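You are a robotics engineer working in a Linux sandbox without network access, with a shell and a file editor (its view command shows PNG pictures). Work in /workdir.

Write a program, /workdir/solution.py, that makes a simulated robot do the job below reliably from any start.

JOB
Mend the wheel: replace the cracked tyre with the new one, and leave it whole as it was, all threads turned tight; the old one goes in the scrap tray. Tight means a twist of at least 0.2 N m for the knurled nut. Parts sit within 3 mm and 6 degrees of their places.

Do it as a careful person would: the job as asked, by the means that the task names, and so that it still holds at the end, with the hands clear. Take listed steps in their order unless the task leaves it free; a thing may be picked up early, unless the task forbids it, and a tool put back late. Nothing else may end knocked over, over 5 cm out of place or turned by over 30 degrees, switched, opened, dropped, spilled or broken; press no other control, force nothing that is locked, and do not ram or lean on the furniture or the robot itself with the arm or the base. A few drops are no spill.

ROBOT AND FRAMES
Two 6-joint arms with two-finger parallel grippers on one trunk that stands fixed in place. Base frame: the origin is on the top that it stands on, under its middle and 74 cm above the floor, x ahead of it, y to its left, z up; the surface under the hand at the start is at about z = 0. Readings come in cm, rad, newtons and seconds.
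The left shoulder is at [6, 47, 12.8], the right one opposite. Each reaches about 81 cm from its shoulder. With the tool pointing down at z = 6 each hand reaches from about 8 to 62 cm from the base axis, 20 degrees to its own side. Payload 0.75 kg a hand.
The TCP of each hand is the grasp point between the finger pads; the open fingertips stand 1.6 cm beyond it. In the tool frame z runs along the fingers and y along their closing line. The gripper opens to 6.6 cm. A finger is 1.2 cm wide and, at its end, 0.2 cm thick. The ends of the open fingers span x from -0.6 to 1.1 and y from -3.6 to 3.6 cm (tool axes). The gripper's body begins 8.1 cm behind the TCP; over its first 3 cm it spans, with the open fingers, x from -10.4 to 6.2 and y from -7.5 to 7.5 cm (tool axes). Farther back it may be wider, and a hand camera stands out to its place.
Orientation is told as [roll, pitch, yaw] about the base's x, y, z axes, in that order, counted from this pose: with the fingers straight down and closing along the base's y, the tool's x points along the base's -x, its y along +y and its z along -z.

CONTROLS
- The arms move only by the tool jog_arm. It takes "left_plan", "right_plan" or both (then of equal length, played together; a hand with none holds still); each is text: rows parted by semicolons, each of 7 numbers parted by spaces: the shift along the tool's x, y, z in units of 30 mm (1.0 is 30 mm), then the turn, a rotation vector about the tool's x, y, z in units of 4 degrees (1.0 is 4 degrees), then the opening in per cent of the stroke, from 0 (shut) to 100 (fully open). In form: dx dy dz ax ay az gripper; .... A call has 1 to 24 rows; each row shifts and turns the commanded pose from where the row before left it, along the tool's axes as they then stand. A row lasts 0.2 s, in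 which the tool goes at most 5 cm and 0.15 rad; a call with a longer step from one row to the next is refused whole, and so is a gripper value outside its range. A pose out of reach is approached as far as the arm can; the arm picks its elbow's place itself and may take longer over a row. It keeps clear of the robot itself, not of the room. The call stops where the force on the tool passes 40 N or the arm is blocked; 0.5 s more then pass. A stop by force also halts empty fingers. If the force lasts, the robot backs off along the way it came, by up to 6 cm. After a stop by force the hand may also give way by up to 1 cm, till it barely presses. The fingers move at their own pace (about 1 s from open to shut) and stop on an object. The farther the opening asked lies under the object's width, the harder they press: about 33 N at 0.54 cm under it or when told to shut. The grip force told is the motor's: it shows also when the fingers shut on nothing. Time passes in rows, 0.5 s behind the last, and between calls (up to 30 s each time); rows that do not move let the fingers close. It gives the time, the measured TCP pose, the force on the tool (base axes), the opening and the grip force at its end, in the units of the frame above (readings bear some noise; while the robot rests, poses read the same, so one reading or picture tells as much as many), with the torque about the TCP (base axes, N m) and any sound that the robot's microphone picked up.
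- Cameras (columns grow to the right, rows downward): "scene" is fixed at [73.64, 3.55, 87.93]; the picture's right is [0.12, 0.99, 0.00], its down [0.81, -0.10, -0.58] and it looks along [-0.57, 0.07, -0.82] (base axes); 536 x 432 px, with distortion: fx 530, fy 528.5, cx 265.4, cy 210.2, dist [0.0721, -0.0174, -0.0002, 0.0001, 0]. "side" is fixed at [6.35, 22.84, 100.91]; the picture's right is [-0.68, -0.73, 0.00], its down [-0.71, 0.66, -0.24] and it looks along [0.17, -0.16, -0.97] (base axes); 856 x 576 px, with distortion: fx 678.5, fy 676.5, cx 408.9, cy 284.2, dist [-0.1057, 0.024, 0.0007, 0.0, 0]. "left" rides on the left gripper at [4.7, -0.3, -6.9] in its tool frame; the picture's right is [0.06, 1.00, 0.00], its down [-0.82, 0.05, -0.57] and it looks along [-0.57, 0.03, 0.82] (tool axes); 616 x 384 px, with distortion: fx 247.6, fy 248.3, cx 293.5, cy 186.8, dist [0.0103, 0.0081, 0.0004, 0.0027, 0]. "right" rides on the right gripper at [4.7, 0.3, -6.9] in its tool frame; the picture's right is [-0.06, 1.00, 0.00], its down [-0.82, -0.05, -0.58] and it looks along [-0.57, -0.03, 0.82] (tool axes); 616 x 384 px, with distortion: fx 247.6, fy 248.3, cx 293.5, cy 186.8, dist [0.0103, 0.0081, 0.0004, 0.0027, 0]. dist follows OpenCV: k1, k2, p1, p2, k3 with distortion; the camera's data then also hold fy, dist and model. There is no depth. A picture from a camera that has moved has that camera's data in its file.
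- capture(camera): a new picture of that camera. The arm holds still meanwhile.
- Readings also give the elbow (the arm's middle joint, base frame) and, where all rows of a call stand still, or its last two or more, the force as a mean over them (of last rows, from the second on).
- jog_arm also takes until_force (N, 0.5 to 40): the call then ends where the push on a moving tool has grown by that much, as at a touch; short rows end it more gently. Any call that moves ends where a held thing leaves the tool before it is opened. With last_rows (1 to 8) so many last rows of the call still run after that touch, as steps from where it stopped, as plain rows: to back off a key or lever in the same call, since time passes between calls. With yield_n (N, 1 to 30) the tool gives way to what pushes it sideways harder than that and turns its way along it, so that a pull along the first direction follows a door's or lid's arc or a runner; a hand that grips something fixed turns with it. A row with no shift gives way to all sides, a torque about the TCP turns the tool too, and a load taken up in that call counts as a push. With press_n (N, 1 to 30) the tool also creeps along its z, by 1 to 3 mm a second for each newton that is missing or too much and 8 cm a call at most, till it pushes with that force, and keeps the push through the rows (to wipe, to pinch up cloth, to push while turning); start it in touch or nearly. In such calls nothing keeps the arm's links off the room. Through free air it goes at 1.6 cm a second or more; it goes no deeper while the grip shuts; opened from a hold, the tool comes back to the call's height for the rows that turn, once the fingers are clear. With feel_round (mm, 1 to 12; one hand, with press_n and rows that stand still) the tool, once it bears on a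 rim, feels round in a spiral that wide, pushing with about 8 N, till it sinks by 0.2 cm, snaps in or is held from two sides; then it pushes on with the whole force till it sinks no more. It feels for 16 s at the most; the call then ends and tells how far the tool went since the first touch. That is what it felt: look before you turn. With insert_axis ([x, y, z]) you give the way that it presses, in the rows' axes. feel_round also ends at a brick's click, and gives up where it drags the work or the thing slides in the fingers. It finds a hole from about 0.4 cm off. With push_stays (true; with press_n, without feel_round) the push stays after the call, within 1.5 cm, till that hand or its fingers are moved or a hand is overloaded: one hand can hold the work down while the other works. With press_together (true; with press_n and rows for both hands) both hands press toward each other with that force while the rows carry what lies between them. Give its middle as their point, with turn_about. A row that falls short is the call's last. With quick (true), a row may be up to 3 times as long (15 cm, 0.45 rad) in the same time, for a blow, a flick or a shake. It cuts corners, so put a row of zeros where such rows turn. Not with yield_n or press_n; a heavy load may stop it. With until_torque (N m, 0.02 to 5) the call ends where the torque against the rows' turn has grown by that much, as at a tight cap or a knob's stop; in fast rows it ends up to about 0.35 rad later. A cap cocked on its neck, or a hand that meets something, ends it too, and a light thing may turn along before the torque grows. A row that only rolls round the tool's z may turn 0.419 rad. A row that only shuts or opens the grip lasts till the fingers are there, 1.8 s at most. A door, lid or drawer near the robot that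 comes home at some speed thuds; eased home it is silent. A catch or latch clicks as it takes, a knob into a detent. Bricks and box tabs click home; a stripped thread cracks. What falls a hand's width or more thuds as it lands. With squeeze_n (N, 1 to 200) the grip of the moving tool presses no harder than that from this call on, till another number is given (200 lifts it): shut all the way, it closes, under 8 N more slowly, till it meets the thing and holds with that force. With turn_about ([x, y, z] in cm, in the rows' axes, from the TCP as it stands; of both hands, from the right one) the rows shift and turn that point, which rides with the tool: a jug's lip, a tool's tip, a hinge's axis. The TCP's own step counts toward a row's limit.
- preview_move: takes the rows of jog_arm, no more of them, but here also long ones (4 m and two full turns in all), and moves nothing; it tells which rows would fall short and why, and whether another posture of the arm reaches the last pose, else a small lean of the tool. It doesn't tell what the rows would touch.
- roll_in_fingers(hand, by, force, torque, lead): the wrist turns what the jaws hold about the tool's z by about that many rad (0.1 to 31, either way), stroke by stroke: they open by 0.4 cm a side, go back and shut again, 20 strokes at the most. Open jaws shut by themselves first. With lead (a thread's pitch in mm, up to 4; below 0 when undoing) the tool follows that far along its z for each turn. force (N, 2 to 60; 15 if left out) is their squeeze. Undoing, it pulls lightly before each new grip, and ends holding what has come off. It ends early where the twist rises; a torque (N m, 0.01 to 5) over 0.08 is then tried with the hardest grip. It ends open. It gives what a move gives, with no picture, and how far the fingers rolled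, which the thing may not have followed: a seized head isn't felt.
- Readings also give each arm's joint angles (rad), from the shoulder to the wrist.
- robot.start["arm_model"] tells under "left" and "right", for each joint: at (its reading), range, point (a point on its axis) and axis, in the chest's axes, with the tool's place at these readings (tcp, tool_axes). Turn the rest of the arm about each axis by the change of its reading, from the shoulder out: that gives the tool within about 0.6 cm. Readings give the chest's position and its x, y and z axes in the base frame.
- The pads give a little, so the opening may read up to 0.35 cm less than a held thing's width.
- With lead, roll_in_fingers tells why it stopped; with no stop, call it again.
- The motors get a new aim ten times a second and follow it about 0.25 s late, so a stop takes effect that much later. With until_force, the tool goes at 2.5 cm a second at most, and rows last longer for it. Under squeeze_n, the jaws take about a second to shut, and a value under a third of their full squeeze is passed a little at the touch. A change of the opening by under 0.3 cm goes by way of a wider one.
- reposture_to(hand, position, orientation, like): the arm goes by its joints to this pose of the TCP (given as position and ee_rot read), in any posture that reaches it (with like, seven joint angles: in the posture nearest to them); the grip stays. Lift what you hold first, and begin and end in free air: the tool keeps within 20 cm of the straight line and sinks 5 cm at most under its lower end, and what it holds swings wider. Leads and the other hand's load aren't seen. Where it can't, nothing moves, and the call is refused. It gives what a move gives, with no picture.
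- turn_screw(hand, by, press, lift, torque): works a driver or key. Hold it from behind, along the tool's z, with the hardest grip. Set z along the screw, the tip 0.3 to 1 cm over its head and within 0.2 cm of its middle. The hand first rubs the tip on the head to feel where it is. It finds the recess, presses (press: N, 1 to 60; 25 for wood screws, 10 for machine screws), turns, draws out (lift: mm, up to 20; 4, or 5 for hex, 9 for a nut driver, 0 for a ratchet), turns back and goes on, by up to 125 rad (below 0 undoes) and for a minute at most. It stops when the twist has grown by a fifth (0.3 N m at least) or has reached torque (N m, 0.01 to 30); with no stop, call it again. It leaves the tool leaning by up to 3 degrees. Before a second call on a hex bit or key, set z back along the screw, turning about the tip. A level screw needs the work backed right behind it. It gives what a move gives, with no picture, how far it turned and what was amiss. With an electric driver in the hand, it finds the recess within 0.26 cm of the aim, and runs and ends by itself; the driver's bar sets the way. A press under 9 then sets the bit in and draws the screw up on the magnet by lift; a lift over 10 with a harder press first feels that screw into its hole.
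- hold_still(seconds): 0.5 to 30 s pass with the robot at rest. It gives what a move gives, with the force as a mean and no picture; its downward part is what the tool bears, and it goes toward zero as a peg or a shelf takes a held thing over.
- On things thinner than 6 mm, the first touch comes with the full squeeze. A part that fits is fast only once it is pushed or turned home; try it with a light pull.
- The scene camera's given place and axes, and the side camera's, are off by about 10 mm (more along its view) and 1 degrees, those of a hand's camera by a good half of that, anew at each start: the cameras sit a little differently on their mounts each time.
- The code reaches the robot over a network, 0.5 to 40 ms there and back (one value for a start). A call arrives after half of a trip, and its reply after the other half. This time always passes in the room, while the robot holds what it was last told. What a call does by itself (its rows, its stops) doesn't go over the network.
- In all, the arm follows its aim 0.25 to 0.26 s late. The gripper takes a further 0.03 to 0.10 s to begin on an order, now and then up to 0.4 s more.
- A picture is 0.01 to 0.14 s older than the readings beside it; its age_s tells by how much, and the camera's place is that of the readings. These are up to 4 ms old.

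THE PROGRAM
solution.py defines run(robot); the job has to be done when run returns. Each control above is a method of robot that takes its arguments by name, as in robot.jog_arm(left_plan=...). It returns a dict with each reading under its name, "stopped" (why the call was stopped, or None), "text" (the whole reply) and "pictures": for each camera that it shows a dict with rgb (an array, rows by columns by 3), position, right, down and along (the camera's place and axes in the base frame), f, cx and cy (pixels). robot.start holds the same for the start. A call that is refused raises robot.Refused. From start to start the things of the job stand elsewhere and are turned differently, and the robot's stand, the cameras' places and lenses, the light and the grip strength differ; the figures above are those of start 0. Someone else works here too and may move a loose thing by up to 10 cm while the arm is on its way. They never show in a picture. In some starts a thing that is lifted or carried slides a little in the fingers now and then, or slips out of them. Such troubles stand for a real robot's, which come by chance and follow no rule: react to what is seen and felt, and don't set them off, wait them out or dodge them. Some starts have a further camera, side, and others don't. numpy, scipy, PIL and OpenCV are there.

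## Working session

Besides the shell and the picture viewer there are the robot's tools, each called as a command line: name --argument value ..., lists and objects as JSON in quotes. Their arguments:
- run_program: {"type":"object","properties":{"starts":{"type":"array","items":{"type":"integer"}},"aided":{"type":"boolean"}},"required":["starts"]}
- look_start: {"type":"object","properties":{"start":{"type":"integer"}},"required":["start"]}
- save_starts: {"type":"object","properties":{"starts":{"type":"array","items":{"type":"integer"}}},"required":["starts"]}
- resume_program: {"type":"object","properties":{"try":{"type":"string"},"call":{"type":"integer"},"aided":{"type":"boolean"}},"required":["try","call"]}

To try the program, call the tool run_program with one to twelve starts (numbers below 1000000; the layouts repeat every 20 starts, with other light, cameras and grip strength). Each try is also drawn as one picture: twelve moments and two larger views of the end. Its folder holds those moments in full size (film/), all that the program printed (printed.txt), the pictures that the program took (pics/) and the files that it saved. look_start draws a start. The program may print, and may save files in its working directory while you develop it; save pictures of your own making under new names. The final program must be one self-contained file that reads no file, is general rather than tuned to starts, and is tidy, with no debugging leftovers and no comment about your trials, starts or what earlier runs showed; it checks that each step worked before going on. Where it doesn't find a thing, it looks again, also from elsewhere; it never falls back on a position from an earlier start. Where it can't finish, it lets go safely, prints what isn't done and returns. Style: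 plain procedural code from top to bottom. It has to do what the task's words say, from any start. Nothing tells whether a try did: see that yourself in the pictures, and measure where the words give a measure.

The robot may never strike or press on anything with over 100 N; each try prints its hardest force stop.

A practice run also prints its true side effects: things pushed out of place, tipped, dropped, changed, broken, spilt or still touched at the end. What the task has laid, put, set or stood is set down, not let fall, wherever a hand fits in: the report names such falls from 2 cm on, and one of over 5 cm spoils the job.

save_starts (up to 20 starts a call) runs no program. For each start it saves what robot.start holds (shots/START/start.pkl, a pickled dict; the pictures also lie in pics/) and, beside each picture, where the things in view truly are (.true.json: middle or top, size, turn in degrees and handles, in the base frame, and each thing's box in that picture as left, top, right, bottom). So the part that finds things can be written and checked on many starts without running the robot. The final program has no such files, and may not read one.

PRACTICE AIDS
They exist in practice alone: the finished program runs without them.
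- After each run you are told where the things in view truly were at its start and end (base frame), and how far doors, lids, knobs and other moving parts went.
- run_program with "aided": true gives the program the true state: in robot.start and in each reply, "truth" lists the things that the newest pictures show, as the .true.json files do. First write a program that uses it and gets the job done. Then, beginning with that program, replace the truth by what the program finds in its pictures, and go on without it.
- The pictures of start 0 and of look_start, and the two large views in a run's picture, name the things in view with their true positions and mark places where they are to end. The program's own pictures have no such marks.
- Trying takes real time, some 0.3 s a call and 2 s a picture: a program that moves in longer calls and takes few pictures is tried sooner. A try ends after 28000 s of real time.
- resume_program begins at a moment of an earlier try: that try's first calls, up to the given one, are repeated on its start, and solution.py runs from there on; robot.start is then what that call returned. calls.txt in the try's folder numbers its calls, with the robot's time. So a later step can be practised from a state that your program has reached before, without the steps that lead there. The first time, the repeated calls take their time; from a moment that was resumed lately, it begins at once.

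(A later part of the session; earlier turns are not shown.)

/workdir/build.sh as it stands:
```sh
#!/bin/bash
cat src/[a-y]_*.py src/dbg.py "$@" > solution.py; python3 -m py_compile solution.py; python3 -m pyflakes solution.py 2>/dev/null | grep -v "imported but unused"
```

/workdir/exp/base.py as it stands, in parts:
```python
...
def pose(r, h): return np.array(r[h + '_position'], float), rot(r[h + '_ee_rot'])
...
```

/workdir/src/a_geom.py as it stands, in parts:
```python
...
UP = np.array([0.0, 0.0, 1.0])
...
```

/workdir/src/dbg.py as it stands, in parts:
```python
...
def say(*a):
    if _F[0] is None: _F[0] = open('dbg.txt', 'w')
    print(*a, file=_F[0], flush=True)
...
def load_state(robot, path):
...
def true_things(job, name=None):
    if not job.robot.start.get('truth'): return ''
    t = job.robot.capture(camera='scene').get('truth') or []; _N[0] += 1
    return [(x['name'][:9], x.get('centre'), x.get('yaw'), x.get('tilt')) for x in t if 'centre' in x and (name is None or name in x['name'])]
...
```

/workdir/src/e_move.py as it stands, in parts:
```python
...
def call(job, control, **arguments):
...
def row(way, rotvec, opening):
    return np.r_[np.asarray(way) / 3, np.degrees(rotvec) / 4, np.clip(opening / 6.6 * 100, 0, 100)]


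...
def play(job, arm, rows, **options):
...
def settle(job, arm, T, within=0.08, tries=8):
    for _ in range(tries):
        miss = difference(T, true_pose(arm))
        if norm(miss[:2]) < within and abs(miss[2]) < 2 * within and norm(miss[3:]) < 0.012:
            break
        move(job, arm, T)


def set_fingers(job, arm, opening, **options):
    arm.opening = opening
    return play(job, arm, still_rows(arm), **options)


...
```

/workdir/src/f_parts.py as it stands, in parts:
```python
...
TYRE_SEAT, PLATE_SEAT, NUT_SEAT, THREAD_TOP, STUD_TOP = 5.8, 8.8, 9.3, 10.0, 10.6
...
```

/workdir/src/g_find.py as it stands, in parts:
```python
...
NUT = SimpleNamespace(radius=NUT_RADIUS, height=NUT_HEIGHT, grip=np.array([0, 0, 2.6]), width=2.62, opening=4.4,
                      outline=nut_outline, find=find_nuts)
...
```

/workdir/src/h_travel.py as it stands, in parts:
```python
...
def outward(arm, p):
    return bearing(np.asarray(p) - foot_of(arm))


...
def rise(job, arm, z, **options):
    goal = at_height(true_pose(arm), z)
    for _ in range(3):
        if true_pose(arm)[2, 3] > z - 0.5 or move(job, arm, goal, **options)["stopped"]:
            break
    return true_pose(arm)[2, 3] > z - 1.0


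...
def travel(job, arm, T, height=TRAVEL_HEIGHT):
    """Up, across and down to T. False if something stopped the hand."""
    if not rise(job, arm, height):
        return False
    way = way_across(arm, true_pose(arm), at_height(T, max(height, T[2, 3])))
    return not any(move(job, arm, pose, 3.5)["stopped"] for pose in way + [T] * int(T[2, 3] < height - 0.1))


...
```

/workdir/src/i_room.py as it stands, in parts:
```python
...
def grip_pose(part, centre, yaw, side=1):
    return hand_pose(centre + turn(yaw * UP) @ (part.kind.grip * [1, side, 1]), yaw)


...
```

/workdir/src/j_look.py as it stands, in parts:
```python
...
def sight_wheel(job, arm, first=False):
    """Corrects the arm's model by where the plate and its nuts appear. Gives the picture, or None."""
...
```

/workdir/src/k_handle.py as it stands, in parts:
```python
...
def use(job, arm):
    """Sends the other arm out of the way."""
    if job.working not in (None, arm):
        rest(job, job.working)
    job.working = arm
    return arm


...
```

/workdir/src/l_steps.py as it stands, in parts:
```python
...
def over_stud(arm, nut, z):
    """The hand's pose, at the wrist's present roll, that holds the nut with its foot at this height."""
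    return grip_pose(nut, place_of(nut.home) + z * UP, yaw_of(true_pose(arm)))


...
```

run_program --starts '[1,2,3,4,5,6,7,8]' --aided true

```text
start 1: the program ran to its end; ended at 728 s after 460 calls; force stops 0; side effects: none; picture: runs/023_start1/film.png
truly, at the start (base frame, cm): new tyre middle [20.4, -26.5, 1.5], turned 7.0 degrees; clamp plate middle [31.5, -4.5, 9.9], turned -90.0 degrees; knurled nut middle [35.5, -4.5, 10.7], turned -90.0 degrees; knurled nut middle [29.5, -1.0, 10.7], turned -90.0 degrees; knurled nut middle [29.5, -8.0, 10.7], turned -90.0 degrees; cracked tyre middle [31.5, -4.5, 7.3], turned -90.0 degrees; scrap top [34.0, 23.5, 0.4], turned -90.0 degrees; scrap tray middle [34.0, 23.5, 1.5], turned -90.0 degrees; leaflet middle [57.3, -2.2, 13.3], turned -83.0 degrees
truly, at the end (base frame, cm): new tyre middle [31.6, -4.5, 7.3], turned -23.0 degrees; clamp plate middle [31.4, -4.5, 9.9], turned -90.0 degrees; knurled nut middle [35.5, -4.5, 10.7], turned -107.0 degrees; knurled nut middle [29.5, -1.0, 10.7], turned 42.0 degrees; knurled nut middle [29.5, -8.0, 10.7], turned 37.0 degrees; cracked tyre middle [34.1, 23.3, 1.9], turned -107.0 degrees; scrap top [34.1, 23.4, 0.4], turned -90.0 degrees; scrap tray middle [34.1, 23.4, 1.5], turned -90.0 degrees; leaflet middle [57.3, -2.2, 13.3], turned -83.0 degrees
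The wheel is mended.

start 2: the program ran to its end; ended at 744 s after 455 calls; force stops 0; side effects: none; picture: runs/023_start2/film.png
truly, at the start (base frame, cm): new tyre middle [13.5, -21.6, 1.5], turned -149.0 degrees; clamp plate middle [21.5, 0.5, 9.9], turned -90.0 degrees; knurled nut middle [25.5, 0.5, 10.7], turned -90.0 degrees; knurled nut middle [19.5, 4.0, 10.7], turned -90.0 degrees; knurled nut middle [19.5, -3.0, 10.7], turned -90.0 degrees; cracked tyre middle [21.5, 0.5, 7.3], turned -90.0 degrees; scrap top [24.0, 28.5, 0.4], turned -90.0 degrees; leaflet middle [51.9, -5.9, 13.3], turned -74.0 degrees; scrap tray middle [24.0, 28.5, 1.5], turned -90.0 degrees
truly, at the end (base frame, cm): new tyre middle [21.4, 0.4, 7.3], turned -153.0 degrees; clamp plate middle [21.5, 0.6, 9.9], turned -90.0 degrees; knurled nut middle [25.5, 0.5, 10.7], turned 67.0 degrees; knurled nut middle [19.5, 4.0, 10.7], turned 50.0 degrees; knurled nut middle [19.5, -3.0, 10.7], turned 71.0 degrees; cracked tyre middle [24.0, 28.4, 1.9], turned -44.0 degrees; scrap top [24.0, 28.5, 0.4], turned -90.0 degrees; scrap tray middle [24.0, 28.5, 1.5], turned -90.0 degrees; leaflet middle [51.9, -5.9, 13.3], turned -74.0 degrees
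The wheel is mended.

start 3: the program ran to its end; ended at 775 s after 492 calls; force stops 0; side effects: none; picture: runs/023_start3/film.png
truly, at the start (base frame, cm): new tyre middle [11.9, -26.0, 1.5], turned -158.0 degrees; clamp plate middle [26.5, 5.5, 9.9], turned -90.0 degrees; knurled nut middle [30.5, 5.5, 10.7], turned -90.0 degrees; knurled nut middle [24.5, 9.0, 10.7], turned -90.0 degrees; knurled nut middle [24.5, 2.0, 10.7], turned -90.0 degrees; cracked tyre middle [26.5, 5.5, 7.3], turned -90.0 degrees; scrap top [29.0, 33.5, 0.4], turned -90.0 degrees; leaflet middle [53.0, -4.0, 13.3], turned -89.0 degrees; scrap tray middle [29.0, 33.5, 1.5], turned -90.0 degrees
truly, at the end (base frame, cm): new tyre middle [26.4, 5.6, 7.3], turned 131.0 degrees; clamp plate middle [26.4, 5.4, 9.9], turned -90.0 degrees; knurled nut middle [30.5, 5.5, 10.7], turned 78.0 degrees; knurled nut middle [24.5, 9.0, 10.7], turned 66.0 degrees; knurled nut middle [24.5, 2.0, 10.7], turned -117.0 degrees; cracked tyre middle [29.0, 33.6, 1.9], turned -46.0 degrees; scrap top [29.0, 33.5, 0.4], turned -90.0 degrees; scrap tray middle [29.0, 33.5, 1.5], turned -90.0 degrees; leaflet middle [53.0, -4.0, 13.3], turned -89.0 degrees
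The wheel is mended.

start 4: the program ran to its end; ended at 732 s after 444 calls; force stops 0; side effects: none; picture: runs/023_start4/film.png
truly, at the start (base frame, cm): new tyre middle [29.5, -26.2, 1.5], turned -115.0 degrees; clamp plate middle [26.5, -4.5, 9.9], turned -90.0 degrees; knurled nut middle [30.5, -4.5, 10.7], turned -90.0 degrees; knurled nut middle [24.5, -1.0, 10.7], turned -90.0 degrees; knurled nut middle [24.5, -8.0, 10.7], turned -90.0 degrees; cracked tyre middle [26.5, -4.5, 7.3], turned -90.0 degrees; scrap top [29.0, 23.5, 0.4], turned -90.0 degrees; leaflet middle [56.3, 1.5, 13.3], turned -105.0 degrees; scrap tray middle [29.0, 23.5, 1.5], turned -90.0 degrees
truly, at the end (base frame, cm): new tyre middle [26.5, -4.4, 7.3], turned -106.0 degrees; clamp plate middle [26.5, -4.4, 9.9], turned -91.0 degrees; knurled nut middle [30.5, -4.5, 10.7], turned -91.0 degrees; knurled nut middle [24.5, -1.0, 10.7], turned -120.0 degrees; knurled nut middle [24.5, -8.0, 10.7], turned 63.0 degrees; cracked tyre middle [28.8, 23.5, 1.9], turned -101.0 degrees; scrap top [29.0, 23.5, 0.4], turned -90.0 degrees; scrap tray middle [29.0, 23.5, 1.5], turned -90.0 degrees
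The wheel is mended.

start 5: the program ran to its end; ended at 724 s after 430 calls; force stops 0; side effects: none; picture: runs/023_start5/film.png
truly, at the start (base frame, cm): new tyre middle [14.5, -28.4, 1.5], turned 23.0 degrees; clamp plate middle [16.5, -4.5, 9.9], turned -90.0 degrees; knurled nut middle [20.5, -4.5, 10.7], turned -90.0 degrees; knurled nut middle [14.5, -1.0, 10.7], turned -90.0 degrees; knurled nut middle [14.5, -8.0, 10.7], turned -90.0 degrees; cracked tyre middle [16.5, -4.5, 7.3], turned -90.0 degrees; scrap top [19.0, 23.5, 0.4], turned -90.0 degrees; leaflet middle [44.1, 0.0, 13.3], turned -83.0 degrees; scrap tray middle [19.0, 23.5, 1.5], turned -90.0 degrees
truly, at the end (base frame, cm): new tyre middle [16.4, -4.4, 7.3], turned -50.0 degrees; clamp plate middle [16.5, -4.4, 9.9], turned -90.0 degrees; knurled nut middle [20.5, -4.5, 10.7], turned 43.0 degrees; knurled nut middle [14.5, -1.0, 10.7], turned 61.0 degrees; knurled nut middle [14.5, -8.0, 10.7], turned 56.0 degrees; cracked tyre middle [19.1, 23.5, 1.9], turned -107.0 degrees; scrap top [19.0, 23.5, 0.4], turned -90.0 degrees; scrap tray middle [19.0, 23.5, 1.5], turned -90.0 degrees; leaflet middle [44.1, 0.0, 13.3], turned -83.0 degrees
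The wheel is mended.

start 6: the program ran to its end; ended at 739 s after 466 calls; force stops 0; side effects: none; picture: runs/023_start6/film.png
truly, at the start (base frame, cm): new tyre middle [25.6, -27.2, 1.5], turned -141.0 degrees; clamp plate middle [26.5, -4.5, 9.9], turned -90.0 degrees; knurled nut middle [30.5, -4.5, 10.7], turned -90.0 degrees; knurled nut middle [24.5, -1.0, 10.7], turned -90.0 degrees; knurled nut middle [24.5, -8.0, 10.7], turned -90.0 degrees; cracked tyre middle [26.5, -4.5, 7.3], turned -90.0 degrees; scrap top [29.0, 23.5, 0.4], turned -90.0 degrees; scrap tray middle [29.0, 23.5, 1.5], turned -90.0 degrees; leaflet middle [56.0, -10.0, 13.3], turned -87.0 degrees
truly, at the end (base frame, cm): new tyre middle [26.5, -4.4, 7.3], turned -119.0 degrees; clamp plate middle [26.5, -4.4, 9.9], turned -90.0 degrees; knurled nut middle [30.5, -4.5, 10.7], turned 47.0 degrees; knurled nut middle [24.5, -1.0, 10.7], turned 66.0 degrees; knurled nut middle [24.5, -8.0, 10.7], turned 57.0 degrees; cracked tyre middle [28.9, 23.5, 1.9], turned -93.0 degrees; scrap top [29.0, 23.5, 0.4], turned -90.0 degrees; scrap tray middle [29.0, 23.5, 1.5], turned -90.0 degrees; leaflet middle [56.0, -10.0, 13.3], turned -87.0 degrees
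The wheel is mended.

start 7: the program ran to its end; ended at 739 s after 451 calls; force stops 0; side effects: none; picture: runs/023_start7/film.png
truly, at the start (base frame, cm): new tyre middle [23.5, -26.5, 1.5], turned 144.0 degrees; clamp plate middle [26.5, 5.5, 9.9], turned -90.0 degrees; knurled nut middle [30.5, 5.5, 10.7], turned -90.0 degrees; knurled nut middle [24.5, 9.0, 10.7], turned -90.0 degrees; knurled nut middle [24.5, 2.0, 10.7], turned -90.0 degrees; cracked tyre middle [26.5, 5.5, 7.3], turned -90.0 degrees; scrap top [29.0, 33.5, 0.4], turned -90.0 degrees; scrap tray middle [29.0, 33.5, 1.5], turned -90.0 degrees; leaflet middle [53.3, 6.0, 13.3], turned -86.0 degrees
truly, at the end (base frame, cm): new tyre middle [26.4, 5.4, 7.3], turned 144.0 degrees; clamp plate middle [26.5, 5.4, 9.9], turned -90.0 degrees; knurled nut middle [30.5, 5.5, 10.7], turned -97.0 degrees; knurled nut middle [24.5, 9.0, 10.7], turned 38.0 degrees; knurled nut middle [24.5, 2.0, 10.7], turned -74.0 degrees; cracked tyre middle [29.0, 33.5, 1.9], turned -46.0 degrees; scrap top [29.0, 33.5, 0.4], turned -90.0 degrees; scrap tray middle [29.0, 33.5, 1.5], turned -90.0 degrees; leaflet middle [53.3, 6.0, 13.3], turned -86.0 degrees; induction plate middle [21.5, -80.0, 14.3], turned -90.0 degrees
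The wheel is mended.

start 8: the program ran to its end; ended at 732 s after 459 calls; force stops 0; side effects: none; picture: runs/023_start8/film.png
truly, at the start (base frame, cm): new tyre middle [25.5, -26.5, 1.5], turned -33.0 degrees; clamp plate middle [26.5, -4.5, 9.9], turned -90.0 degrees; knurled nut middle [30.5, -4.5, 10.7], turned -90.0 degrees; knurled nut middle [24.5, -1.0, 10.7], turned -90.0 degrees; knurled nut middle [24.5, -8.0, 10.7], turned -90.0 degrees; cracked tyre middle [26.5, -4.5, 7.3], turned -90.0 degrees; scrap top [29.0, 23.5, 0.4], turned -90.0 degrees; scrap tray middle [29.0, 23.5, 1.5], turned -90.0 degrees; leaflet middle [55.6, 5.0, 13.3], turned -90.0 degrees
truly, at the end (base frame, cm): new tyre middle [26.5, -4.4, 7.3], turned -10.0 degrees; clamp plate middle [26.4, -4.5, 9.9], turned -90.0 degrees; knurled nut middle [30.5, -4.5, 10.7], turned -84.0 degrees; knurled nut middle [24.5, -1.0, 10.7], turned 61.0 degrees; knurled nut middle [24.5, -8.0, 10.7], turned 72.0 degrees; cracked tyre middle [29.0, 23.7, 1.9], turned -107.0 degrees; scrap top [29.0, 23.5, 0.4], turned -90.0 degrees; scrap tray middle [29.0, 23.5, 1.5], turned -90.0 degrees; leaflet middle [55.6, 5.0, 13.3], turned -90.0 degrees
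The wheel is mended.
```

```bash
cd /workdir; cat > ev.sh <<'E'
#!/bin/bash
# events of a run
for d in runs/$1_*; do echo "== $d"; grep -E "DROPPED|SEARCH|STUCK|MISSED|Traceback|Error|thud|crack|blocked|passed|NOTE" $d/dbg.txt | sed -E "s/the commanded pose.*//" | cut -c1-${2:-300}; done
E
chmod +x ev.sh; ./ev.sh 023 330; grep -h TIGHT runs/023_*/dbg.txt | sed -E 's/\[\(\[.*//' | cut -c1-170
```

```text
== runs/023_start1
===== scrap the cracked tyre
   held cracked tyre 33 1.00 [-0.01  0.01 -0.01 -0.41 -0.12  0.  ] tilt 0.4
   held cracked tyre 33 1.00 [ 0.06  0.    0.03 -0.18  0.39 -0.  ] tilt 0.7
   held cracked tyre 33 1.00 [ 0.01 -0.   -0.    0.01  0.09 -0.  ] tilt 0.7
   MISSED [('knurled n', [35.5, -4.5, 11.4], 75.0, 0), ('knurled n', [43.0, -49.7, 1.4], 26.0, 0), ('knurled n', [32.9, -25.6, 1.4], 50.0, 0)]
   MISSED [('knurled n', [35.5, -4.5, 12.3], 75.0, 0), ('knurled n', [43.0, -49.7, 1.4], 26.0, 0), ('knurled n', [32.9, -25.6, 1.4], 50.0, 0)]
   MISSED [('knurled n', [35.5, -4.5, 12.0], 75.0, 1), ('knurled n', [43.0, -49.7, 1.4], 26.0, 0), ('knurled n', [32.9, -25.6, 1.4], 50.0, 0)]
   MISSED [('knurled n', [35.5, -4.5, 11.9], 75.0, 1), ('knurled n', [43.0, -49.7, 1.4], 26.0, 0), ('knurled n', [32.9, -25.6, 1.4], 50.0, 0)]
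   MISSED [('knurled n', [35.5, -4.5, 12.2], 75.0, 1), ('knurled n', [43.0, -49.7, 1.4], 26.0, 0), ('knurled n', [32.9, -25.6, 1.4], 50.0, 0)]
   MISSED [('knurled n', [35.5, -4.5, 10.7], -107.0, 0), ('knurled n', [29.5, -1.0, 10.7], 42.0, 0), ('knurled n', [29.5, -8.0, 11.4], 75.0, 0)]
== runs/023_start2
===== scrap the cracked tyre
   held cracked tyre 46 1.00 [-0.    0.06  0.07 -0.75  0.28 -0.  ] tilt 0.7
   held cracked tyre 46 1.00 [-0.02 -0.01  0.04  0.31 -0.08  0.  ] tilt 0.4
   held cracked tyre 46 1.00 [-0.   -0.01  0.03  0.27 -0.07  0.  ] tilt 0.1
   MISSED [('knurled n', [25.5, 0.5, 11.5], 88.0, 0), ('knurled n', [42.0, 32.0, 1.4], 138.0, 0), ('knurled n', [52.3, -45.2, 1.4], 21.0, 0)]
   MISSED [('knurled n', [25.5, 0.7, 12.2], 88.0, 2), ('knurled n', [42.0, 32.0, 1.4], 138.0, 0), ('knurled n', [52.3, -45.2, 1.4], 21.0, 0)]
   MISSED [('knurled n', [25.5, 0.5, 10.7], 67.0, 0), ('knurled n', [19.6, 3.9, 12.0], 92.0, 0), ('knurled n', [19.5, -3.0, 10.7], 71.0, 0)]
== runs/023_start3
===== scrap the cracked tyre
   held cracked tyre 39 1.00 [-0.15 -0.06 -0.07 -0.09  0.2  -0.  ] tilt 0.5
   held cracked tyre 28 0.76 [ 0.15  0.15  0.08  0.9   4.83 -0.04] tilt 5.0
   held cracked tyre 37 1.00 [-0.01 -0.06 -0.02 -0.08  0.49  0.  ] tilt 0.6
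   held cracked tyre 38 1.00 [-0.09  0.04  0.01  0.44  1.49 -0.01] tilt 2.2
   held cracked tyre 38 1.00 [-0.01 -0.01  0.02  0.14 -0.11 -0.01] tilt 2.1
   gap 0.0 [('new tyre', [26.4, 5.6, 7.3], 131.0, 0), ('clamp pla', [49.8, 49.4, 1.1], -24.0, 0), ('knurled n', [47.3, 36.0, 1.4], 143.0, 0), ('knurled n', [11.2, 18.5, 1.4], 73.0, 0), ('knurled n', [25.6, -15.2, 1.4], 65.0, 0), ('cracked t', [29.0, 33.6, 1.9], -46.0, 0), ('scrap tra', [29.0, 33.5, 1.5], -90.0, 0), ('leaflet', [
   DROPPED plate [50.72 48.1  13.67] [('new tyre', [26.4, 5.6, 7.3], 131.0, 0), ('clamp pla', [49.8, 49.4, 1.1], -24.0, 0), ('knurled n', [47.3, 36.0, 1.4], 143.0, 0), ('knurled n', [11.2, 18.5, 1.4], 73.0, 0), ('knurled n', [25.6, -15.2, 1.4], 65.0, 0), ('cracked t', [29.0, 33.6, 1.9], -46.0, 0), ('scrap tra', [29.0, 33.5, 1.5]
   SEARCH plate [('new tyre', [26.4, 5.6, 7.3], 131.0, 0), ('clamp pla', [49.8, 49.4, 1.1], -24.0, 0), ('knurled n', [47.3, 36.0, 1.4], 143.0, 0), ('knurled n', [11.2, 18.5, 1.4], 73.0, 0), ('knurled n', [25.6, -15.2, 1.4], 65.0, 0), ('cracked t', [29.0, 33.6, 1.9], -46.0, 0), ('scrap tra', [29.0, 33.5, 1.5], -90.0, 0), ('leafle
   MISSED [('knurled n', [30.5, 5.5, 11.9], 102.0, 1), ('knurled n', [11.2, 18.5, 1.4], 73.0, 0), ('knurled n', [25.6, -15.2, 1.4], 65.0, 0)]
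   MISSED [('knurled n', [30.5, 5.5, 10.7], 78.0, 0), ('knurled n', [24.5, 9.1, 12.0], 87.0, 2), ('knurled n', [25.6, -15.2, 1.4], 65.0, 0)]
   SEARCH nut [('new tyre', [26.4, 5.6, 7.3], 131.0, 0), ('clamp pla', [26.4, 5.4, 9.9], -90.0, 0), ('knurled n', [30.5, 5.5, 10.7], 78.0, 0), ('knurled n', [24.5, 9.0, 10.7], 66.0, 0), ('knurled n', [30.8, -19.1, 1.4], 66.0, 0), ('cracked t', [29.0, 33.6, 1.9], -46.0, 0), ('scrap tra', [29.0, 33.5, 1.5], -90.0, 0), ('leaflet', 
== runs/023_start4
===== scrap the cracked tyre
   held cracked tyre 38 1.00 [ 0.09  0.02  0.04 -0.23 -0.02 -0.  ] tilt 0.1
   held cracked tyre 8 0.22 [ 0.   -0.12  0.01 -1.69  0.75 -0.  ] tilt 1.9
   held cracked tyre 38 1.00 [ 0.12  0.08  0.56 -5.29  8.02  0.39] tilt 9.6
   held cracked tyre 38 1.00 [ 0.12  0.04  0.05 -0.08 -0.2  -0.  ] tilt 0.1
   held cracked tyre 37 1.00 [-0.07 -0.02 -0.02 -0.53  0.21 -0.  ] tilt 0.5
   held cracked tyre 37 1.00 [-0.01 -0.    0.01  0.08 -0.11  0.  ] tilt 0.4
   MISSED [('knurled n', [30.5, -4.5, 10.7], -91.0, 0), ('knurled n', [24.6, -1.2, 12.0], 67.0, 1), ('knurled n', [24.5, -8.0, 10.7], 63.0, 0)]
== runs/023_start5
===== scrap the cracked tyre
   held cracked tyre 37 1.00 [ 0.11 -0.11  0.1  -0.2  -0.17  0.  ] tilt 0.4
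   held cracked tyre 37 1.00 [ 0.01 -0.    0.03 -0.36  0.59 -0.  ] tilt 1.0
   held cracked tyre 37 1.00 [-0.01  0.    0.01 -0.07 -0.08  0.  ] tilt 1.0
== runs/023_start6
===== scrap the cracked tyre
   held cracked tyre 34 1.00 [ 0.11 -0.01  0.05  0.59 -0.22 -0.  ] tilt 0.7
   held cracked tyre 9 0.26 [-0.05 -0.12 -0.03 -2.67  1.5   0.02] tilt 2.5
   held cracked tyre 35 1.00 [ 0.31  0.11  0.59 -6.52 10.3   0.51] tilt 11.9
   held cracked tyre 34 1.00 [ 0.11  0.07  0.01 -0.06 -0.05  0.  ] tilt 0.2
   held cracked tyre 34 1.00 [ 0.01  0.01  0.   -0.16  0.12 -0.  ] tilt 0.4
   held cracked tyre 34 1.00 [ 0.02  0.01 -0.   -0.2   0.24 -0.  ] tilt 0.6
   MISSED [('knurled n', [30.2, -4.8, 12.0], 70.0, 1), ('knurled n', [46.7, 29.7, 1.4], 134.0, 0), ('knurled n', [4.3, -19.4, 1.4], 106.0, 0)]
== runs/023_start7
===== scrap the cracked tyre
   held cracked tyre 38 1.00 [ 0.06  0.03  0.07 -0.92  0.75  0.01] tilt 1.3
   held cracked tyre 38 1.00 [-0.07  0.01 -0.    0.15 -0.12 -0.  ] tilt 1.1
   held cracked tyre 38 1.00 [-0.02 -0.    0.03  0.17 -0.24  0.  ] tilt 0.8
   MISSED [('knurled n', [30.5, 5.5, 10.7], -97.0, 0), ('knurled n', [24.5, 9.0, 10.7], 38.0, 0), ('knurled n', [24.5, 2.2, 12.0], 107.0, 1)]
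   MISSED [('knurled n', [30.5, 5.5, 10.7], -97.0, 0), ('knurled n', [24.5, 9.0, 10.7], 38.0, 0), ('knurled n', [24.4, 2.0, 12.1], 107.0, 1)]
== runs/023_start8
===== scrap the cracked tyre
   held cracked tyre 32 1.00 [ 0.17 -0.02  0.13  1.43  0.96 -0.01] tilt 1.8
   held cracked tyre 31 1.00 [ 0.11  0.    0.04 -0.63  1.11  0.04] tilt 2.4
   held cracked tyre 30 1.00 [ 0.14 -0.1   0.17  2.4   2.17 -0.07] tilt 5.5
   MISSED [('knurled n', [30.5, -4.5, 10.7], -84.0, 0), ('knurled n', [24.5, -1.0, 11.4], 99.0, 0), ('knurled n', [44.8, -46.0, 1.4], 42.0, 0)]
   MISSED [('knurled n', [30.5, -4.5, 10.7], -84.0, 0), ('knurled n', [24.5, -1.1, 11.5], 100.0, 0), ('knurled n', [44.8, -46.0, 1.4], 42.0, 0)]
   MISSED [('knurled n', [30.5, -4.5, 10.7], -84.0, 0), ('knurled n', [24.5, -1.1, 11.5], 99.0, 0), ('knurled n', [44.8, -46.0, 1.4], 42.0, 0)]
   MISSED [('knurled n', [30.5, -4.5, 10.7], -84.0, 0), ('knurled n', [24.5, -1.1, 11.4], 100.0, 0), ('knurled n', [44.8, -46.0, 1.4], 42.0, 0)]
   MISSED [('knurled n', [30.5, -4.5, 10.7], -84.0, 0), ('knurled n', [24.5, -1.1, 11.5], 100.0, 2), ('knurled n', [44.8, -46.0, 1.4], 42.0, 0)]
   TIGHT [0.42 0.34] 0.02 
   TIGHT [0.43 0.34] 0.02 
   TIGHT [0.31 0.31] 0.04 
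   TIGHT [0.34 0.32] 0.01 
   TIGHT [0.28 0.21 0.15 0.28 0.29 0.42 0.37] 0.02 
   TIGHT [0.24 0.21 0.32 0.26 0.33 0.34] 0.02 
   TIGHT [0.29 0.37 0.3  0.43 0.32] 0.02 
   TIGHT [0.13 0.17 0.22 0.27 0.3  0.23 0.36 0.33] 0.03 
   TIGHT [0.22 0.28 0.34 0.25 0.41 0.29 0.45 0.34] 0.04 
   TIGHT [0.26 0.28 0.29 0.33 0.27 0.37 0.36] 0.03 
   TIGHT [0.28 0.23 0.15 0.28 0.31 0.27 0.37 0.33] 0.03 
   TIGHT [0.22 0.29 0.36 0.21 0.33 0.3  0.42 0.34] 0.02 
   TIGHT [0.22 0.35 0.26 0.41 0.27 0.4  0.35] 0.02 
   TIGHT [0.32 0.26 0.43 0.35] 0.03 
   TIGHT [0.22 0.3  0.24 0.25 0.17 0.19 0.26 0.33 0.2  0.37 0.35] 0.04 
   TIGHT [0.25 0.25 0.31 0.26 0.35 0.28 0.31 0.27 0.3  0.27] 0.05 
   TIGHT [0.22 0.26 0.22 0.19 0.25 0.33 0.26 0.33 0.28 0.38 0.34] 0.03 
   TIGHT [0.17 0.23 0.3  0.24 0.35 0.32] 0.03 
   TIGHT [0.34 0.29 0.29 0.2  0.24 0.2  0.32 0.24 0.4  0.37] 0.04 
   TIGHT [0.47 0.38] 0.05 
   TIGHT [0.22 0.26 0.29 0.38 0.28 0.42 0.37] 0.02 
   TIGHT [0.24 0.28 0.34 0.28 0.43 0.33] 0.03 
   TIGHT [0.17 0.23 0.25 0.28 0.35 0.29 0.37 0.3 ] 0.04 
   TIGHT [0.36 0.34] 0.04 
```

```bash
cd /workdir && sed -i 's/thud|crack|blocked/thud|a crack|cracks|blocked/' ev.sh && cat > tt.py <<'E'
import re,sys,glob,ast
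import numpy as np
for d in sorted(glob.glob('runs/%s_*'%sys.argv[1])):
    out=[];first=None;prev=[]
    for l in open(d+'/dbg.txt'):
        if l.startswith('   turned') or l.startswith('   TIGHT'):
            i=l.find('[([')
            if i<0: continue
            L=ast.literal_eval(l[i:])
            if l.startswith('   turned'):
                t=float(l.split()[1])
                if first is None:
                    c=[x for x in L if x[0][2]>11]
                    if c: first=(c[0],t)
                last=t
            elif first:
                c=[x for x in L if x[0][:2]==first[0][0][:2]]
                if c:
                    y0=first[0][1]+first[1]*360
                    out.append('%4.0f (%.2f)'%((y0-c[0][1]+180)%360-180,last))
                first=None
    print(d,out)
E
python3 tt.py 023; awk '/===== scrap/,/===== fit the new/' runs/023_start6/dbg.txt | grep -v picture | sed -E "s/the commanded pose.*//" | cut -c1-215 | head -48
```

```text
runs/023_start1 ['  42 (6.11)', '  37 (6.11)']
runs/023_start2 ['  21 (6.05)', '  23 (6.05)', '  76 (6.32)']
runs/023_start3 ['  29 (6.07)', '  22 (6.05)', '-162 (6.53)']
runs/023_start4 ['  21 (6.05)']
runs/023_start5 ['  40 (6.12)', '  48 (6.10)', '  25 (6.05)']
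runs/023_start6 ['  27 (6.05)', '  24 (6.05)', '  23 (6.06)']
runs/023_start7 ['  44 (6.10)']
runs/023_start8 ['  39 (6.09)', '  36 (6.11)']
===== scrap the cracked tyre
#168 t=322.2 jog_ r [ 40.91 -46.08  16.09] yaw 0.7 lean [-0.3  0.1] F [ 0.4  0.  -2.9] T [0.04, -0.11, 0.03] gap 4.02 0.1  
#169 t=323.8 jog_ r [ 36.01 -37.97  23.92] yaw 20.1 lean [-0.  -0.1] F [ 0.7  0.1 -2.6] T [0.13, -0.11, 0.0] gap 4.02 0.0  
#170 t=325.3 jog_ l [28.25 25.16 20.02] yaw -43.7 lean [0.2 0.4] F [-0.7  0.   2.1] T [0.14, 0.04, -0.03] gap 6.58 0.0  
   tray 102 1.00 [30.51 23.36 -0.13 -0.02  0.1   1.04] [0.01 0.02]
#172 t=327.8 jog_ l [32.41  0.95 15.56] yaw -29.3 lean [-0.3  0.9] F [-3.7  5.2 -1.9] T [-0.02, -0.03, -0.04] gap 3.77 0.0  
#173 t=328.9 jog_ l [32.32  0.73 11.14] yaw -28.9 lean [-0.2  0.3] F [ 1.4 -4.1  0.4] T [0.08, 0.03, -0.02] gap 3.77 0.0  
#174 t=331.2 jog_ l [32.25  0.79  7.64] yaw -28.6 lean [-0.2  0.3] F [-0.4 -1.1  1.4] T [0.08, 0.09, 0.01] gap 3.77 0.0 {'until_force': 10} 
#175 t=332.1 jog_ l [32.24  0.79  7.63] yaw -29.0 lean [-0.2  0.3] F [ 3.3 -6.7  0.2] T [0.11, 0.0, 0.0] gap 3.77 0.0  
#176 t=333.1 jog_ l [32.23  0.78  7.69] yaw -29.0 lean [-0.  -0.3] F [ 5.  -8.4 -0.4] T [0.09, 0.11, -0.01] gap 3.77 0.1  
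#177 t=334.0 jog_ l [32.33  0.84  7.94] yaw -28.8 lean [ 0.3 -0.1] F [-3.2  5.5 -0.3] T [-0.13, -0.02, 0.02] gap 3.77 0.1  
#178 t=335.1 jog_ l [32.35  0.86  7.96] yaw -28.7 lean [0.1 0.2] F [-0.9 -0.7  4.5] T [0.21, 0.06, 0.07] gap 1.92 33.1 {'squeeze_n': 200} 
   held cracked tyre 34 1.00 [ 0.11 -0.01  0.05  0.59 -0.22 -0.  ] tilt 0.7
#180 t=337.2 jog_ l [32.27  0.95  8.82] yaw -28.3 lean [-0.1  0.8] F [ -0.9  -1.6 -10.8] T [0.37, -0.25, 0.18] gap 1.93 33.6 {'until_force': 18} 
#181 t=338.9 jog_ l [32.27  0.85  9.74] yaw -28.3 lean [-0.   0.9] F [  1.4  -5.1 -14.5] T [0.46, -0.19, 0.12] gap 1.95 33.2 {'until_force': 18} 
#182 t=340.8 jog_ l [32.18  0.61 11.04] yaw -27.1 lean [-0.1  0.8] F [  0.7  -7.7 -21.2] T [0.69, -0.39, 0.36] gap 2.1 32.8 {'until_force': 18} 
   held cracked tyre 9 0.26 [-0.05 -0.12 -0.03 -2.67  1.5   0.02] tilt 2.5
   held cracked tyre 35 1.00 [ 0.31  0.11  0.59 -6.52 10.3   0.51] tilt 11.9
#184 t=342.3 jog_ l [32.16  0.73 10.87] yaw -27.0 lean [0.2 0.6] F [-1.2  4.7 -5.9] T [0.07, -0.21, 0.11] gap 2.02 32.8 {'until_force': 12} stopped in row 4 (left hand): the force on the tool changed by as much as w
#185 t=345.7 jog_ l [32.27  1.01  8.17] yaw -28.4 lean [ 5.8 -9.7] F [ 0.1 -1.8  4.7] T [0.39, 0.13, -0.03] gap 1.87 32.9 {'until_force': 12} 
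#186 t=346.6 jog_ l [32.32  0.92  8.09] yaw -28.0 lean [  6.1 -10. ] F [ 1.3 -2.6 -0.4] T [0.02, 0.04, -0.01] gap 3.78 0.0  
#187 t=347.9 jog_ l [32.39  0.88 15.51] yaw -27.7 lean [ 6.  -9.6] F [ 0.7 -0.8 -2.3] T [-0.04, -0.08, -0.01] gap 3.78 0.0  
#188 t=349.1 jog_ l [32.34  0.73 16.05] yaw -29.2 lean [ 0.1 -0.2] F [-3.5  6.5 -2.1] T [-0.09, -0.09, 0.02] gap 3.78 0.1  
#189 t=350.3 jog_ l [32.38  0.9  11.94] yaw -29.0 lean [-0.1  0.1] F [ 0.2 -0.7  1.4] T [0.08, 0.07, -0.05] gap 3.78 0.1  
#190 t=351.2 jog_ l [32.49  0.79 11.31] yaw -29.0 lean [-0.1  0.1] F [-0.6 -0.1  1. ] T [0.07, 0.04, 0.0] gap 3.78 0.1  
#191 t=353.5 jog_ l [32.44  0.83  7.67] yaw -29.0 lean [-0.1 -0.1] F [-0.1 -0.3  1.4] T [0.06, 0.09, 0.01] gap 3.78 0.1 {'until_force': 10} 
#192 t=354.6 jog_ l [32.39  0.81  7.57] yaw -28.9 lean [-0.  -0.2] F [ 0.5 -2.   5.9] T [0.2, 0.04, -0.04] gap 1.86 32.7 {'squeeze_n': 200} 
   held cracked tyre 34 1.00 [ 0.11  0.07  0.01 -0.06 -0.05  0.  ] tilt 0.2
#194 t=356.9 jog_ l [32.38  0.95  8.19] yaw -28.7 lean [-0.1  0.4] F [ 1.3 -1.6 -6.6] T [0.03, -0.12, 0.03] gap 1.86 32.7 {'until_force': 18} 
#195 t=358.6 jog_ l [32.4   0.93  9.33] yaw -28.6 lean [-0.3  0.6] F [ 0.6 -2.1 -4.9] T [0.08, -0.11, 0.03] gap 1.86 33.6 {'until_force': 18} 
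#196 t=360.5 jog_ l [32.4   0.94 10.95] yaw -28.4 lean [-0.2  0.6] F [ 1.  -2.1 -5.9] T [0.03, -0.11, 0.03] gap 1.86 32.9 {'until_force': 18} 
   held cracked tyre 34 1.00 [ 0.01  0.01  0.   -0.16  0.12 -0.  ] tilt 0.4
#198 t=361.5 jog_ l [32.41  1.05 15.39] yaw -28.0 lean [-0.3  1. ] F [-3.1  6.  -4.5] T [0.08, -0.1, 0.0] gap 1.86 33.2  
#199 t=362.4 jog_ l [32.51  0.92 16.25] yaw -28.4 lean [-0.3  0.9] F [-3.8  5.3 -4.2] T [0.17, -0.19, 0.0] gap 1.86 33.2  
#200 t=364.7 jog_ l [34.19 28.74 15.67] yaw -29.9 lean [-0.1 -0.8] F [ 4.3 -2.8 -2.5] T [0.29, -0.04, 0.03] gap 1.86 32.9  
#201 t=366.0 jog_ l [34.22 28.58  6.25] yaw -30.4 lean [-0.6 -0.7] F [ 0.3  0.2 -2. ] T [0.14, -0.02, 0.0] gap 1.86 33.2  
   held cracked tyre 34 1.00 [ 0.02  0.01 -0.   -0.2   0.24 -0.  ] tilt 0.6
   tray 7 1.00 [30.25 23.4  -0.   -0.    0.    0.66] [0.05 0.02]
#204 t=370.9 jog_ l [34.15 28.79  2.13] yaw -30.3 lean [ 0.2 -0.5] F [-0.2  0.3  0.1] T [-0.03, -0.3, 0.02] gap 1.86 32.7 {'until_force': 6} stopped in row 21 (left hand): the force on the tool changed by as much as
#205 t=371.8 jog_ l [34.1  28.76  2.13] yaw -30.2 lean [-0.  -0.5] F [0.4 0.2 0. ] T [0.0, -0.11, -0.05] gap 3.37 0.1  
#206 t=373.5 jog_ l [33.91 28.83 15.83] yaw -29.9 lean [ 0.  -0.3] F [ 1.1 -0.6 -1.7] T [0.01, -0.07, 0.01] gap 3.37 0.2  
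STATE step4 after call 206
===== fit the new tyre
```

```bash
cd /workdir && for d in runs/021_* runs/023_*; do echo $d; awk '/===== scrap/,/===== fit the new/' $d/dbg.txt | grep -E "squeeze_n|until_force': 18" | sed -E "s/t=[0-9.]+ jog_ //; s/\{.*\}//; s/stopped in row ([0-9]+).*/STOP/" | cut -c1-125; done | awk '{print}' | head -70
```

```text
runs/021_start0
#198 l [36.92 11.82  7.85] yaw -29.9 lean [0.  0.2] F [-2.7  4.2  1. ] T [-0.15, -0.03, 0.0] gap 1.91 32.6  
#200 l [36.86 11.98  8.48] yaw -29.3 lean [-0.4  0.9] F [ 1.  -0.6 -7.2] T [0.08, -0.15, 0.01] gap 1.91 33.0  
#201 l [36.9  11.86  9.84] yaw -29.4 lean [-0.3  0.8] F [ 0.8  0.3 -6.3] T [0.08, -0.16, -0.01] gap 1.91 32.6  
#202 l [36.78 12.   11.46] yaw -29.5 lean [-0.2  1. ] F [ 0.7 -1.  -6.1] T [0.12, -0.17, -0.01] gap 1.91 33.4  
runs/021_start4
#176 l [30.29  2.46  7.95] yaw -31.2 lean [ 0.1 -0. ] F [ 0.9 -1.6 -1.1] T [0.03, -0.11, 0.04] gap 1.93 32.9  
#178 l [30.22  2.51  8.63] yaw -30.9 lean [0.1 0.6] F [ 2.1 -4.  -7.6] T [0.2, -0.13, 0.08] gap 1.93 32.9  
#179 l [30.15  2.35  9.6 ] yaw -30.7 lean [0.2 0.7] F [  1.3  -5.9 -15.5] T [0.51, -0.28, 0.19] gap 1.98 33.1  
#180 l [30.09  2.17 10.58] yaw -29.5 lean [0.2 0.7] F [  4.5 -12.4 -24.8] T [0.67, -0.53, 0.47] gap 2.06 33.1  
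#191 l [30.36  2.32  7.83] yaw -31.8 lean [-0.  -0.2] F [ 0.1 -1.6  6.6] T [0.24, 0.0, 0.01] gap 1.91 32.6  
#193 l [30.38  2.45  8.46] yaw -31.6 lean [-0.3  0.4] F [ 0.9 -0.6 -5.8] T [0.07, -0.18, 0.02] gap 1.91 33.2  
#194 l [30.31  2.46  9.36] yaw -31.5 lean [-0.4  0.8] F [ 0.6 -2.6 -9. ] T [0.25, -0.27, 0.07] gap 1.89 32.6  
#195 l [30.3   2.47 11.03] yaw -31.5 lean [-0.4  0.8] F [ 0.9 -2.2 -4.9] T [0.05, -0.2, 0.03] gap 1.89 33.1  
runs/023_start1
#183 l [32.47 -0.26  7.68] yaw -29.8 lean [-0.1 -0.1] F [ 1.9 -2.1  4.3] T [0.21, 0.01, 0.11] gap 1.9 32.8  
#185 l [32.48 -0.21  8.54] yaw -30.0 lean [-0.1  0.3] F [ 5.2 -8.8 -4.6] T [0.28, -0.12, 0.01] gap 1.9 33.1  
#186 l [32.46 -0.19  9.62] yaw -29.7 lean [-0.2  0.3] F [ 1.8 -1.5 -6.4] T [0.08, -0.22, 0.01] gap 1.9 32.6  
#187 l [32.43 -0.11 11.  ] yaw -29.9 lean [-0.4  0.6] F [-2.2  5.  -6.1] T [0.05, -0.17, 0.0] gap 1.9 33.5  
runs/023_start2
#171 l [17.5  -1.1   8.01] yaw -90.7 lean [0.  0.1] F [ 0.2  1.2 -0.1] T [-0.14, 0.16, -0.01] gap 1.98 33.1  
#173 l [17.48 -1.02  8.66] yaw -90.7 lean [-0.1  0.8] F [ 0.1 -0.7 -6.8] T [-0.16, 0.18, -0.02] gap 1.98 33.3  
#174 l [17.49 -1.    9.99] yaw -90.8 lean [-0.3  0.7] F [ 0.5 -1.3 -5.8] T [-0.16, 0.13, -0.01] gap 1.98 33.1  
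#175 l [17.46 -0.99 11.59] yaw -90.9 lean [-0.3  0.7] F [ 0.1 -1.  -6.5] T [-0.16, 0.15, -0.01] gap 1.98 33.2  
runs/023_start3
#184 l [20.68  3.45  7.74] yaw -90.0 lean [-0.3 -0. ] F [-0.2 -0.5  7.4] T [0.06, 0.11, -0.01] gap 1.97 33.5  
#186 l [20.63  3.61  8.02] yaw -90.5 lean [-0.5  0.7] F [ 2.9 -5.3 -8.8] T [-0.09, 0.27, -0.18] gap 1.97 33.1  
#187 l [20.74  3.59  8.81] yaw -91.1 lean [-0.6  1. ] F [  4.4  -8.  -13.1] T [-0.12, 0.52, -0.29] gap 2.01 33.1  
#188 l [20.86  3.6   9.73] yaw -92.3 lean [-0.8  1.4] F [  6.6 -12.8 -21. ] T [0.05, 0.88, -0.48] gap 2.1 32.7  
#199 l [20.65  3.37  7.84] yaw -90.2 lean [ 0.2 -0.2] F [ 2.5 -5.5 -1.3] T [0.08, 0.17, 0.07] gap 2.01 33.0  
#201 l [20.67  3.64  8.17] yaw -91.0 lean [-0.2  0.7] F [ 1.6 -4.1 -8.7] T [0.01, 0.36, -0.16] gap 2.0 32.7  
#202 l [20.68  3.65  9.56] yaw -90.7 lean [-0.2  0.6] F [ 2.7 -3.3 -9.8] T [-0.09, 0.47, -0.15] gap 2.01 33.7  
#203 l [20.71  3.64 11.35] yaw -90.2 lean [-0.1  0.7] F [ 0.1 -1.5 -6.6] T [-0.13, 0.18, -0.04] gap 2.01 33.2  
runs/023_start4
#173 l [30.25  2.37  7.69] yaw -31.6 lean [0.  0.1] F [-0.1  1.1  6.6] T [0.12, -0.02, 0.08] gap 1.92 32.9  
#175 l [30.22  2.53  7.89] yaw -31.1 lean [-0.2  0.4] F [  2.3  -5.9 -10.1] T [0.19, -0.25, 0.14] gap 1.91 33.0  
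#176 l [30.14  2.49  8.72] yaw -30.8 lean [-0.3  0.6] F [  3.3  -6.6 -15.7] T [0.51, -0.25, 0.18] gap 1.92 32.7  
#177 l [30.08  2.39  9.93] yaw -30.3 lean [-0.3  0.9] F [  2.5  -9.  -22.3] T [0.81, -0.31, 0.3] gap 2.06 33.1  
#190 l [30.45  2.36  7.8 ] yaw -31.8 lean [0.1 0.1] F [-2.7  5.4 -0.1] T [-0.15, -0.04, 0.01] gap 1.99 32.8  
#192 l [30.37  2.44  8.63] yaw -31.6 lean [-0.1  0.7] F [-0.6  0.2 -6.2] T [0.05, -0.18, 0.0] gap 1.98 32.9  
#193 l [30.32  2.42  9.48] yaw -31.9 lean [-0.3  1.1] F [ 0.4 -2.8 -6.9] T [0.14, -0.22, -0.01] gap 1.98 33.1  
#194 l [30.41  2.52 11.17] yaw -31.7 lean [-0.2  0.9] F [ 0.2 -1.5 -5.9] T [0.03, -0.15, 0.0] gap 1.98 33.0  
runs/023_start5
#175 l [18.9  -0.09  7.83] yaw -30.3 lean [-0.1 -0.3] F [-0.8  0.2  1.6] T [0.18, -0.08, -0.01] gap 1.91 32.9  
#177 l [18.9   0.05  8.66] yaw -30.0 lean [0.1 0.3] F [ 0.7 -2.9 -6.5] T [0.04, -0.11, 0.05] gap 1.91 32.8  
#178 l [18.83  0.07  9.76] yaw -30.3 lean [-0.1  0.6] F [-0.5 -1.7 -7.7] T [0.12, -0.21, 0.03] gap 1.91 32.8  
#179 l [18.88  0.05 11.44] yaw -30.3 lean [-0.2  0.5] F [ 0.1 -0.9 -5.8] T [0.02, -0.23, 0.0] gap 1.92 33.1  
runs/023_start6
#178 l [32.35  0.86  7.96] yaw -28.7 lean [0.1 0.2] F [-0.9 -0.7  4.5] T [0.21, 0.06, 0.07] gap 1.92 33.1  
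#180 l [32.27  0.95  8.82] yaw -28.3 lean [-0.1  0.8] F [ -0.9  -1.6 -10.8] T [0.37, -0.25, 0.18] gap 1.93 33.6  
#181 l [32.27  0.85  9.74] yaw -28.3 lean [-0.   0.9] F [  1.4  -5.1 -14.5] T [0.46, -0.19, 0.12] gap 1.95 33.2  
#182 l [32.18  0.61 11.04] yaw -27.1 lean [-0.1  0.8] F [  0.7  -7.7 -21.2] T [0.69, -0.39, 0.36] gap 2.1 32.8  
#192 l [32.39  0.81  7.57] yaw -28.9 lean [-0.  -0.2] F [ 0.5 -2.   5.9] T [0.2, 0.04, -0.04] gap 1.86 32.7  
#194 l [32.38  0.95  8.19] yaw -28.7 lean [-0.1  0.4] F [ 1.3 -1.6 -6.6] T [0.03, -0.12, 0.03] gap 1.86 32.7  
#195 l [32.4   0.93  9.33] yaw -28.6 lean [-0.3  0.6] F [ 0.6 -2.1 -4.9] T [0.08, -0.11, 0.03] gap 1.86 33.6  
#196 l [32.4   0.94 10.95] yaw -28.4 lean [-0.2  0.6] F [ 1.  -2.1 -5.9] T [0.03, -0.11, 0.03] gap 1.86 32.9  
runs/023_start7
#186 l [16.79  5.31  7.85] yaw -90.1 lean [ 0.  -0.3] F [ 0.2 -2.5 -0.7] T [0.11, 0.03, 0.05] gap 2.01 32.5  
#188 l [16.77  5.47  8.71] yaw -90.0 lean [-0.4  0.4] F [-1.4 -0.8 -5.8] T [-0.14, 0.23, 0.04] gap 2.0 32.7  
#189 l [16.75  5.49 10.  ] yaw -89.9 lean [-0.4  0.3] F [ 0.7  0.1 -7.3] T [-0.17, 0.25, 0.0] gap 2.0 32.9  
#190 l [16.72  5.49 11.58] yaw -90.0 lean [-0.3  0.4] F [ 0.9 -0.6 -6.2] T [-0.12, 0.15, 0.0] gap 2.0 33.2  
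runs/023_start8
#171 l [29.05  1.79  8.09] yaw -29.0 lean [ 0.2 -0.2] F [-3.3  6.1  0.5] T [-0.17, -0.11, 0.06] gap 1.89 33.1  
#173 l [29.08  1.8   9.31] yaw -29.2 lean [-0.1  0.3] F [-0.4  0.2 -6.3] T [0.04, -0.19, 0.01] gap 1.9 33.1  
#174 l [29.04  1.86 10.3 ] yaw -29.2 lean [-0.2  0.3] F [ 1.6 -3.  -6.1] T [0.11, -0.21, 0.02] gap 1.9 33.2  
#175 l [29.11  1.88 11.84] yaw -29.2 lean [-0.3  0.4] F [ 0.9 -2.2 -5.1] T [0.05, -0.16, -0.01] gap 1.88 32.8  
```

```bash
cd /workdir && cat > exp/tq2.py <<'E'

def run(robot):
    job = load_state(robot, RUN + '/step8')
    for a in job.arms.values(): a.aim = a.q; a.lag = np.zeros(6)
    for nut in job.nuts:
        arm = use(job, nut.arm)
        def tz():
            return np.mean([call(job, 'hold_still', seconds=0.5)[arm.name + '_ft_torque'][2] for _ in range(2)])
        def yaw():
            return [t[2] for t in true_things(job, 'nut') if norm(np.array(t[1][:2]) - (nut.home[:2, 3] - job.wheel[:2, 3] + W)) < 2]
        arm.opening = NUT.opening
        travel(job, arm, grip_pose(nut, nut.home[:3, 3] + 3 * UP, outward(arm, nut.home[:3, 3])))
        sight_wheel(job, arm)
        settle(job, arm, over_stud(arm, nut, NUT_SEAT), 0.1, 6)
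        set_fingers(job, arm, 0, squeeze_n=200)
        out = [(round(tz(), 2), yaw())]
        for i in range(9):
            play(job, arm, [row(np.zeros(3), -np.radians(2.5) * UP, 0)])
            out.append((round(tz(), 2), yaw()))
        say('RES', ' '.join('%.2f@%s' % (a, b[0] if b else '?') for a, b in out))
        set_fingers(job, arm, NUT.opening); arm.aim = arm.q
        rise(job, arm, 16)
E
echo "RUN='023_start6'; W=np.array([26.5,-4.5])" > exp/cfg.py; ./build.sh exp/cfg.py exp/tq2.py; grep "STATE step8" runs/023_start6/dbg.txt; tail -n 1 runs/023_start6/calls.txt; grep TIGHT runs/023_start6/dbg.txt | cut -c1-100
```

```text
STATE step8 after call 466
466 738.9 s jog_arm
   TIGHT [0.25 0.25 0.31 0.26 0.35 0.28 0.31 0.27 0.3  0.27] 0.05 [([30.5, -4.5, 10.7], 47.0, 0)]
   TIGHT [0.22 0.26 0.22 0.19 0.25 0.33 0.26 0.33 0.28 0.38 0.34] 0.03 [([30.5, -4.5, 10.7], 47.0, 0
   TIGHT [0.17 0.23 0.3  0.24 0.35 0.32] 0.03 [([30.5, -4.5, 10.7], 47.0, 0), ([24.5, -1.0, 10.7], 6
```

resume_program --try "023_start6" --call 466 --aided true

```text
start 6: the program ran to its end; ended at 854 s after 145 calls; force stops 0; side effects: none; picture: runs/024_start6/film.png
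truly, at the start (base frame, cm): new tyre middle [25.6, -27.2, 1.5], turned -141.0 degrees; clamp plate middle [26.5, -4.5, 9.9], turned -90.0 degrees; knurled nut middle [30.5, -4.5, 10.7], turned -90.0 degrees; knurled nut middle [24.5, -1.0, 10.7], turned -90.0 degrees; knurled nut middle [24.5, -8.0, 10.7], turned -90.0 degrees; cracked tyre middle [26.5, -4.5, 7.3], turned -90.0 degrees; scrap top [29.0, 23.5, 0.4], turned -90.0 degrees; scrap tray middle [29.0, 23.5, 1.5], turned -90.0 degrees; leaflet middle [56.0, -10.0, 13.3], turned -87.0 degrees
truly, at the end (base frame, cm): new tyre middle [26.5, -4.4, 7.3], turned -119.0 degrees; clamp plate middle [26.5, -4.4, 9.9], turned -90.0 degrees; knurled nut middle [30.5, -4.5, 10.7], turned 68.0 degrees; knurled nut middle [24.5, -1.0, 10.7], turned 88.0 degrees; knurled nut middle [24.5, -8.0, 10.7], turned 73.0 degrees; cracked tyre middle [28.9, 23.5, 1.9], turned -93.0 degrees; scrap top [29.0, 23.5, 0.4], turned -90.0 degrees; scrap tray middle [29.0, 23.5, 1.5], turned -90.0 degrees; leaflet middle [56.0, -10.0, 13.3], turned -87.0 degrees
```

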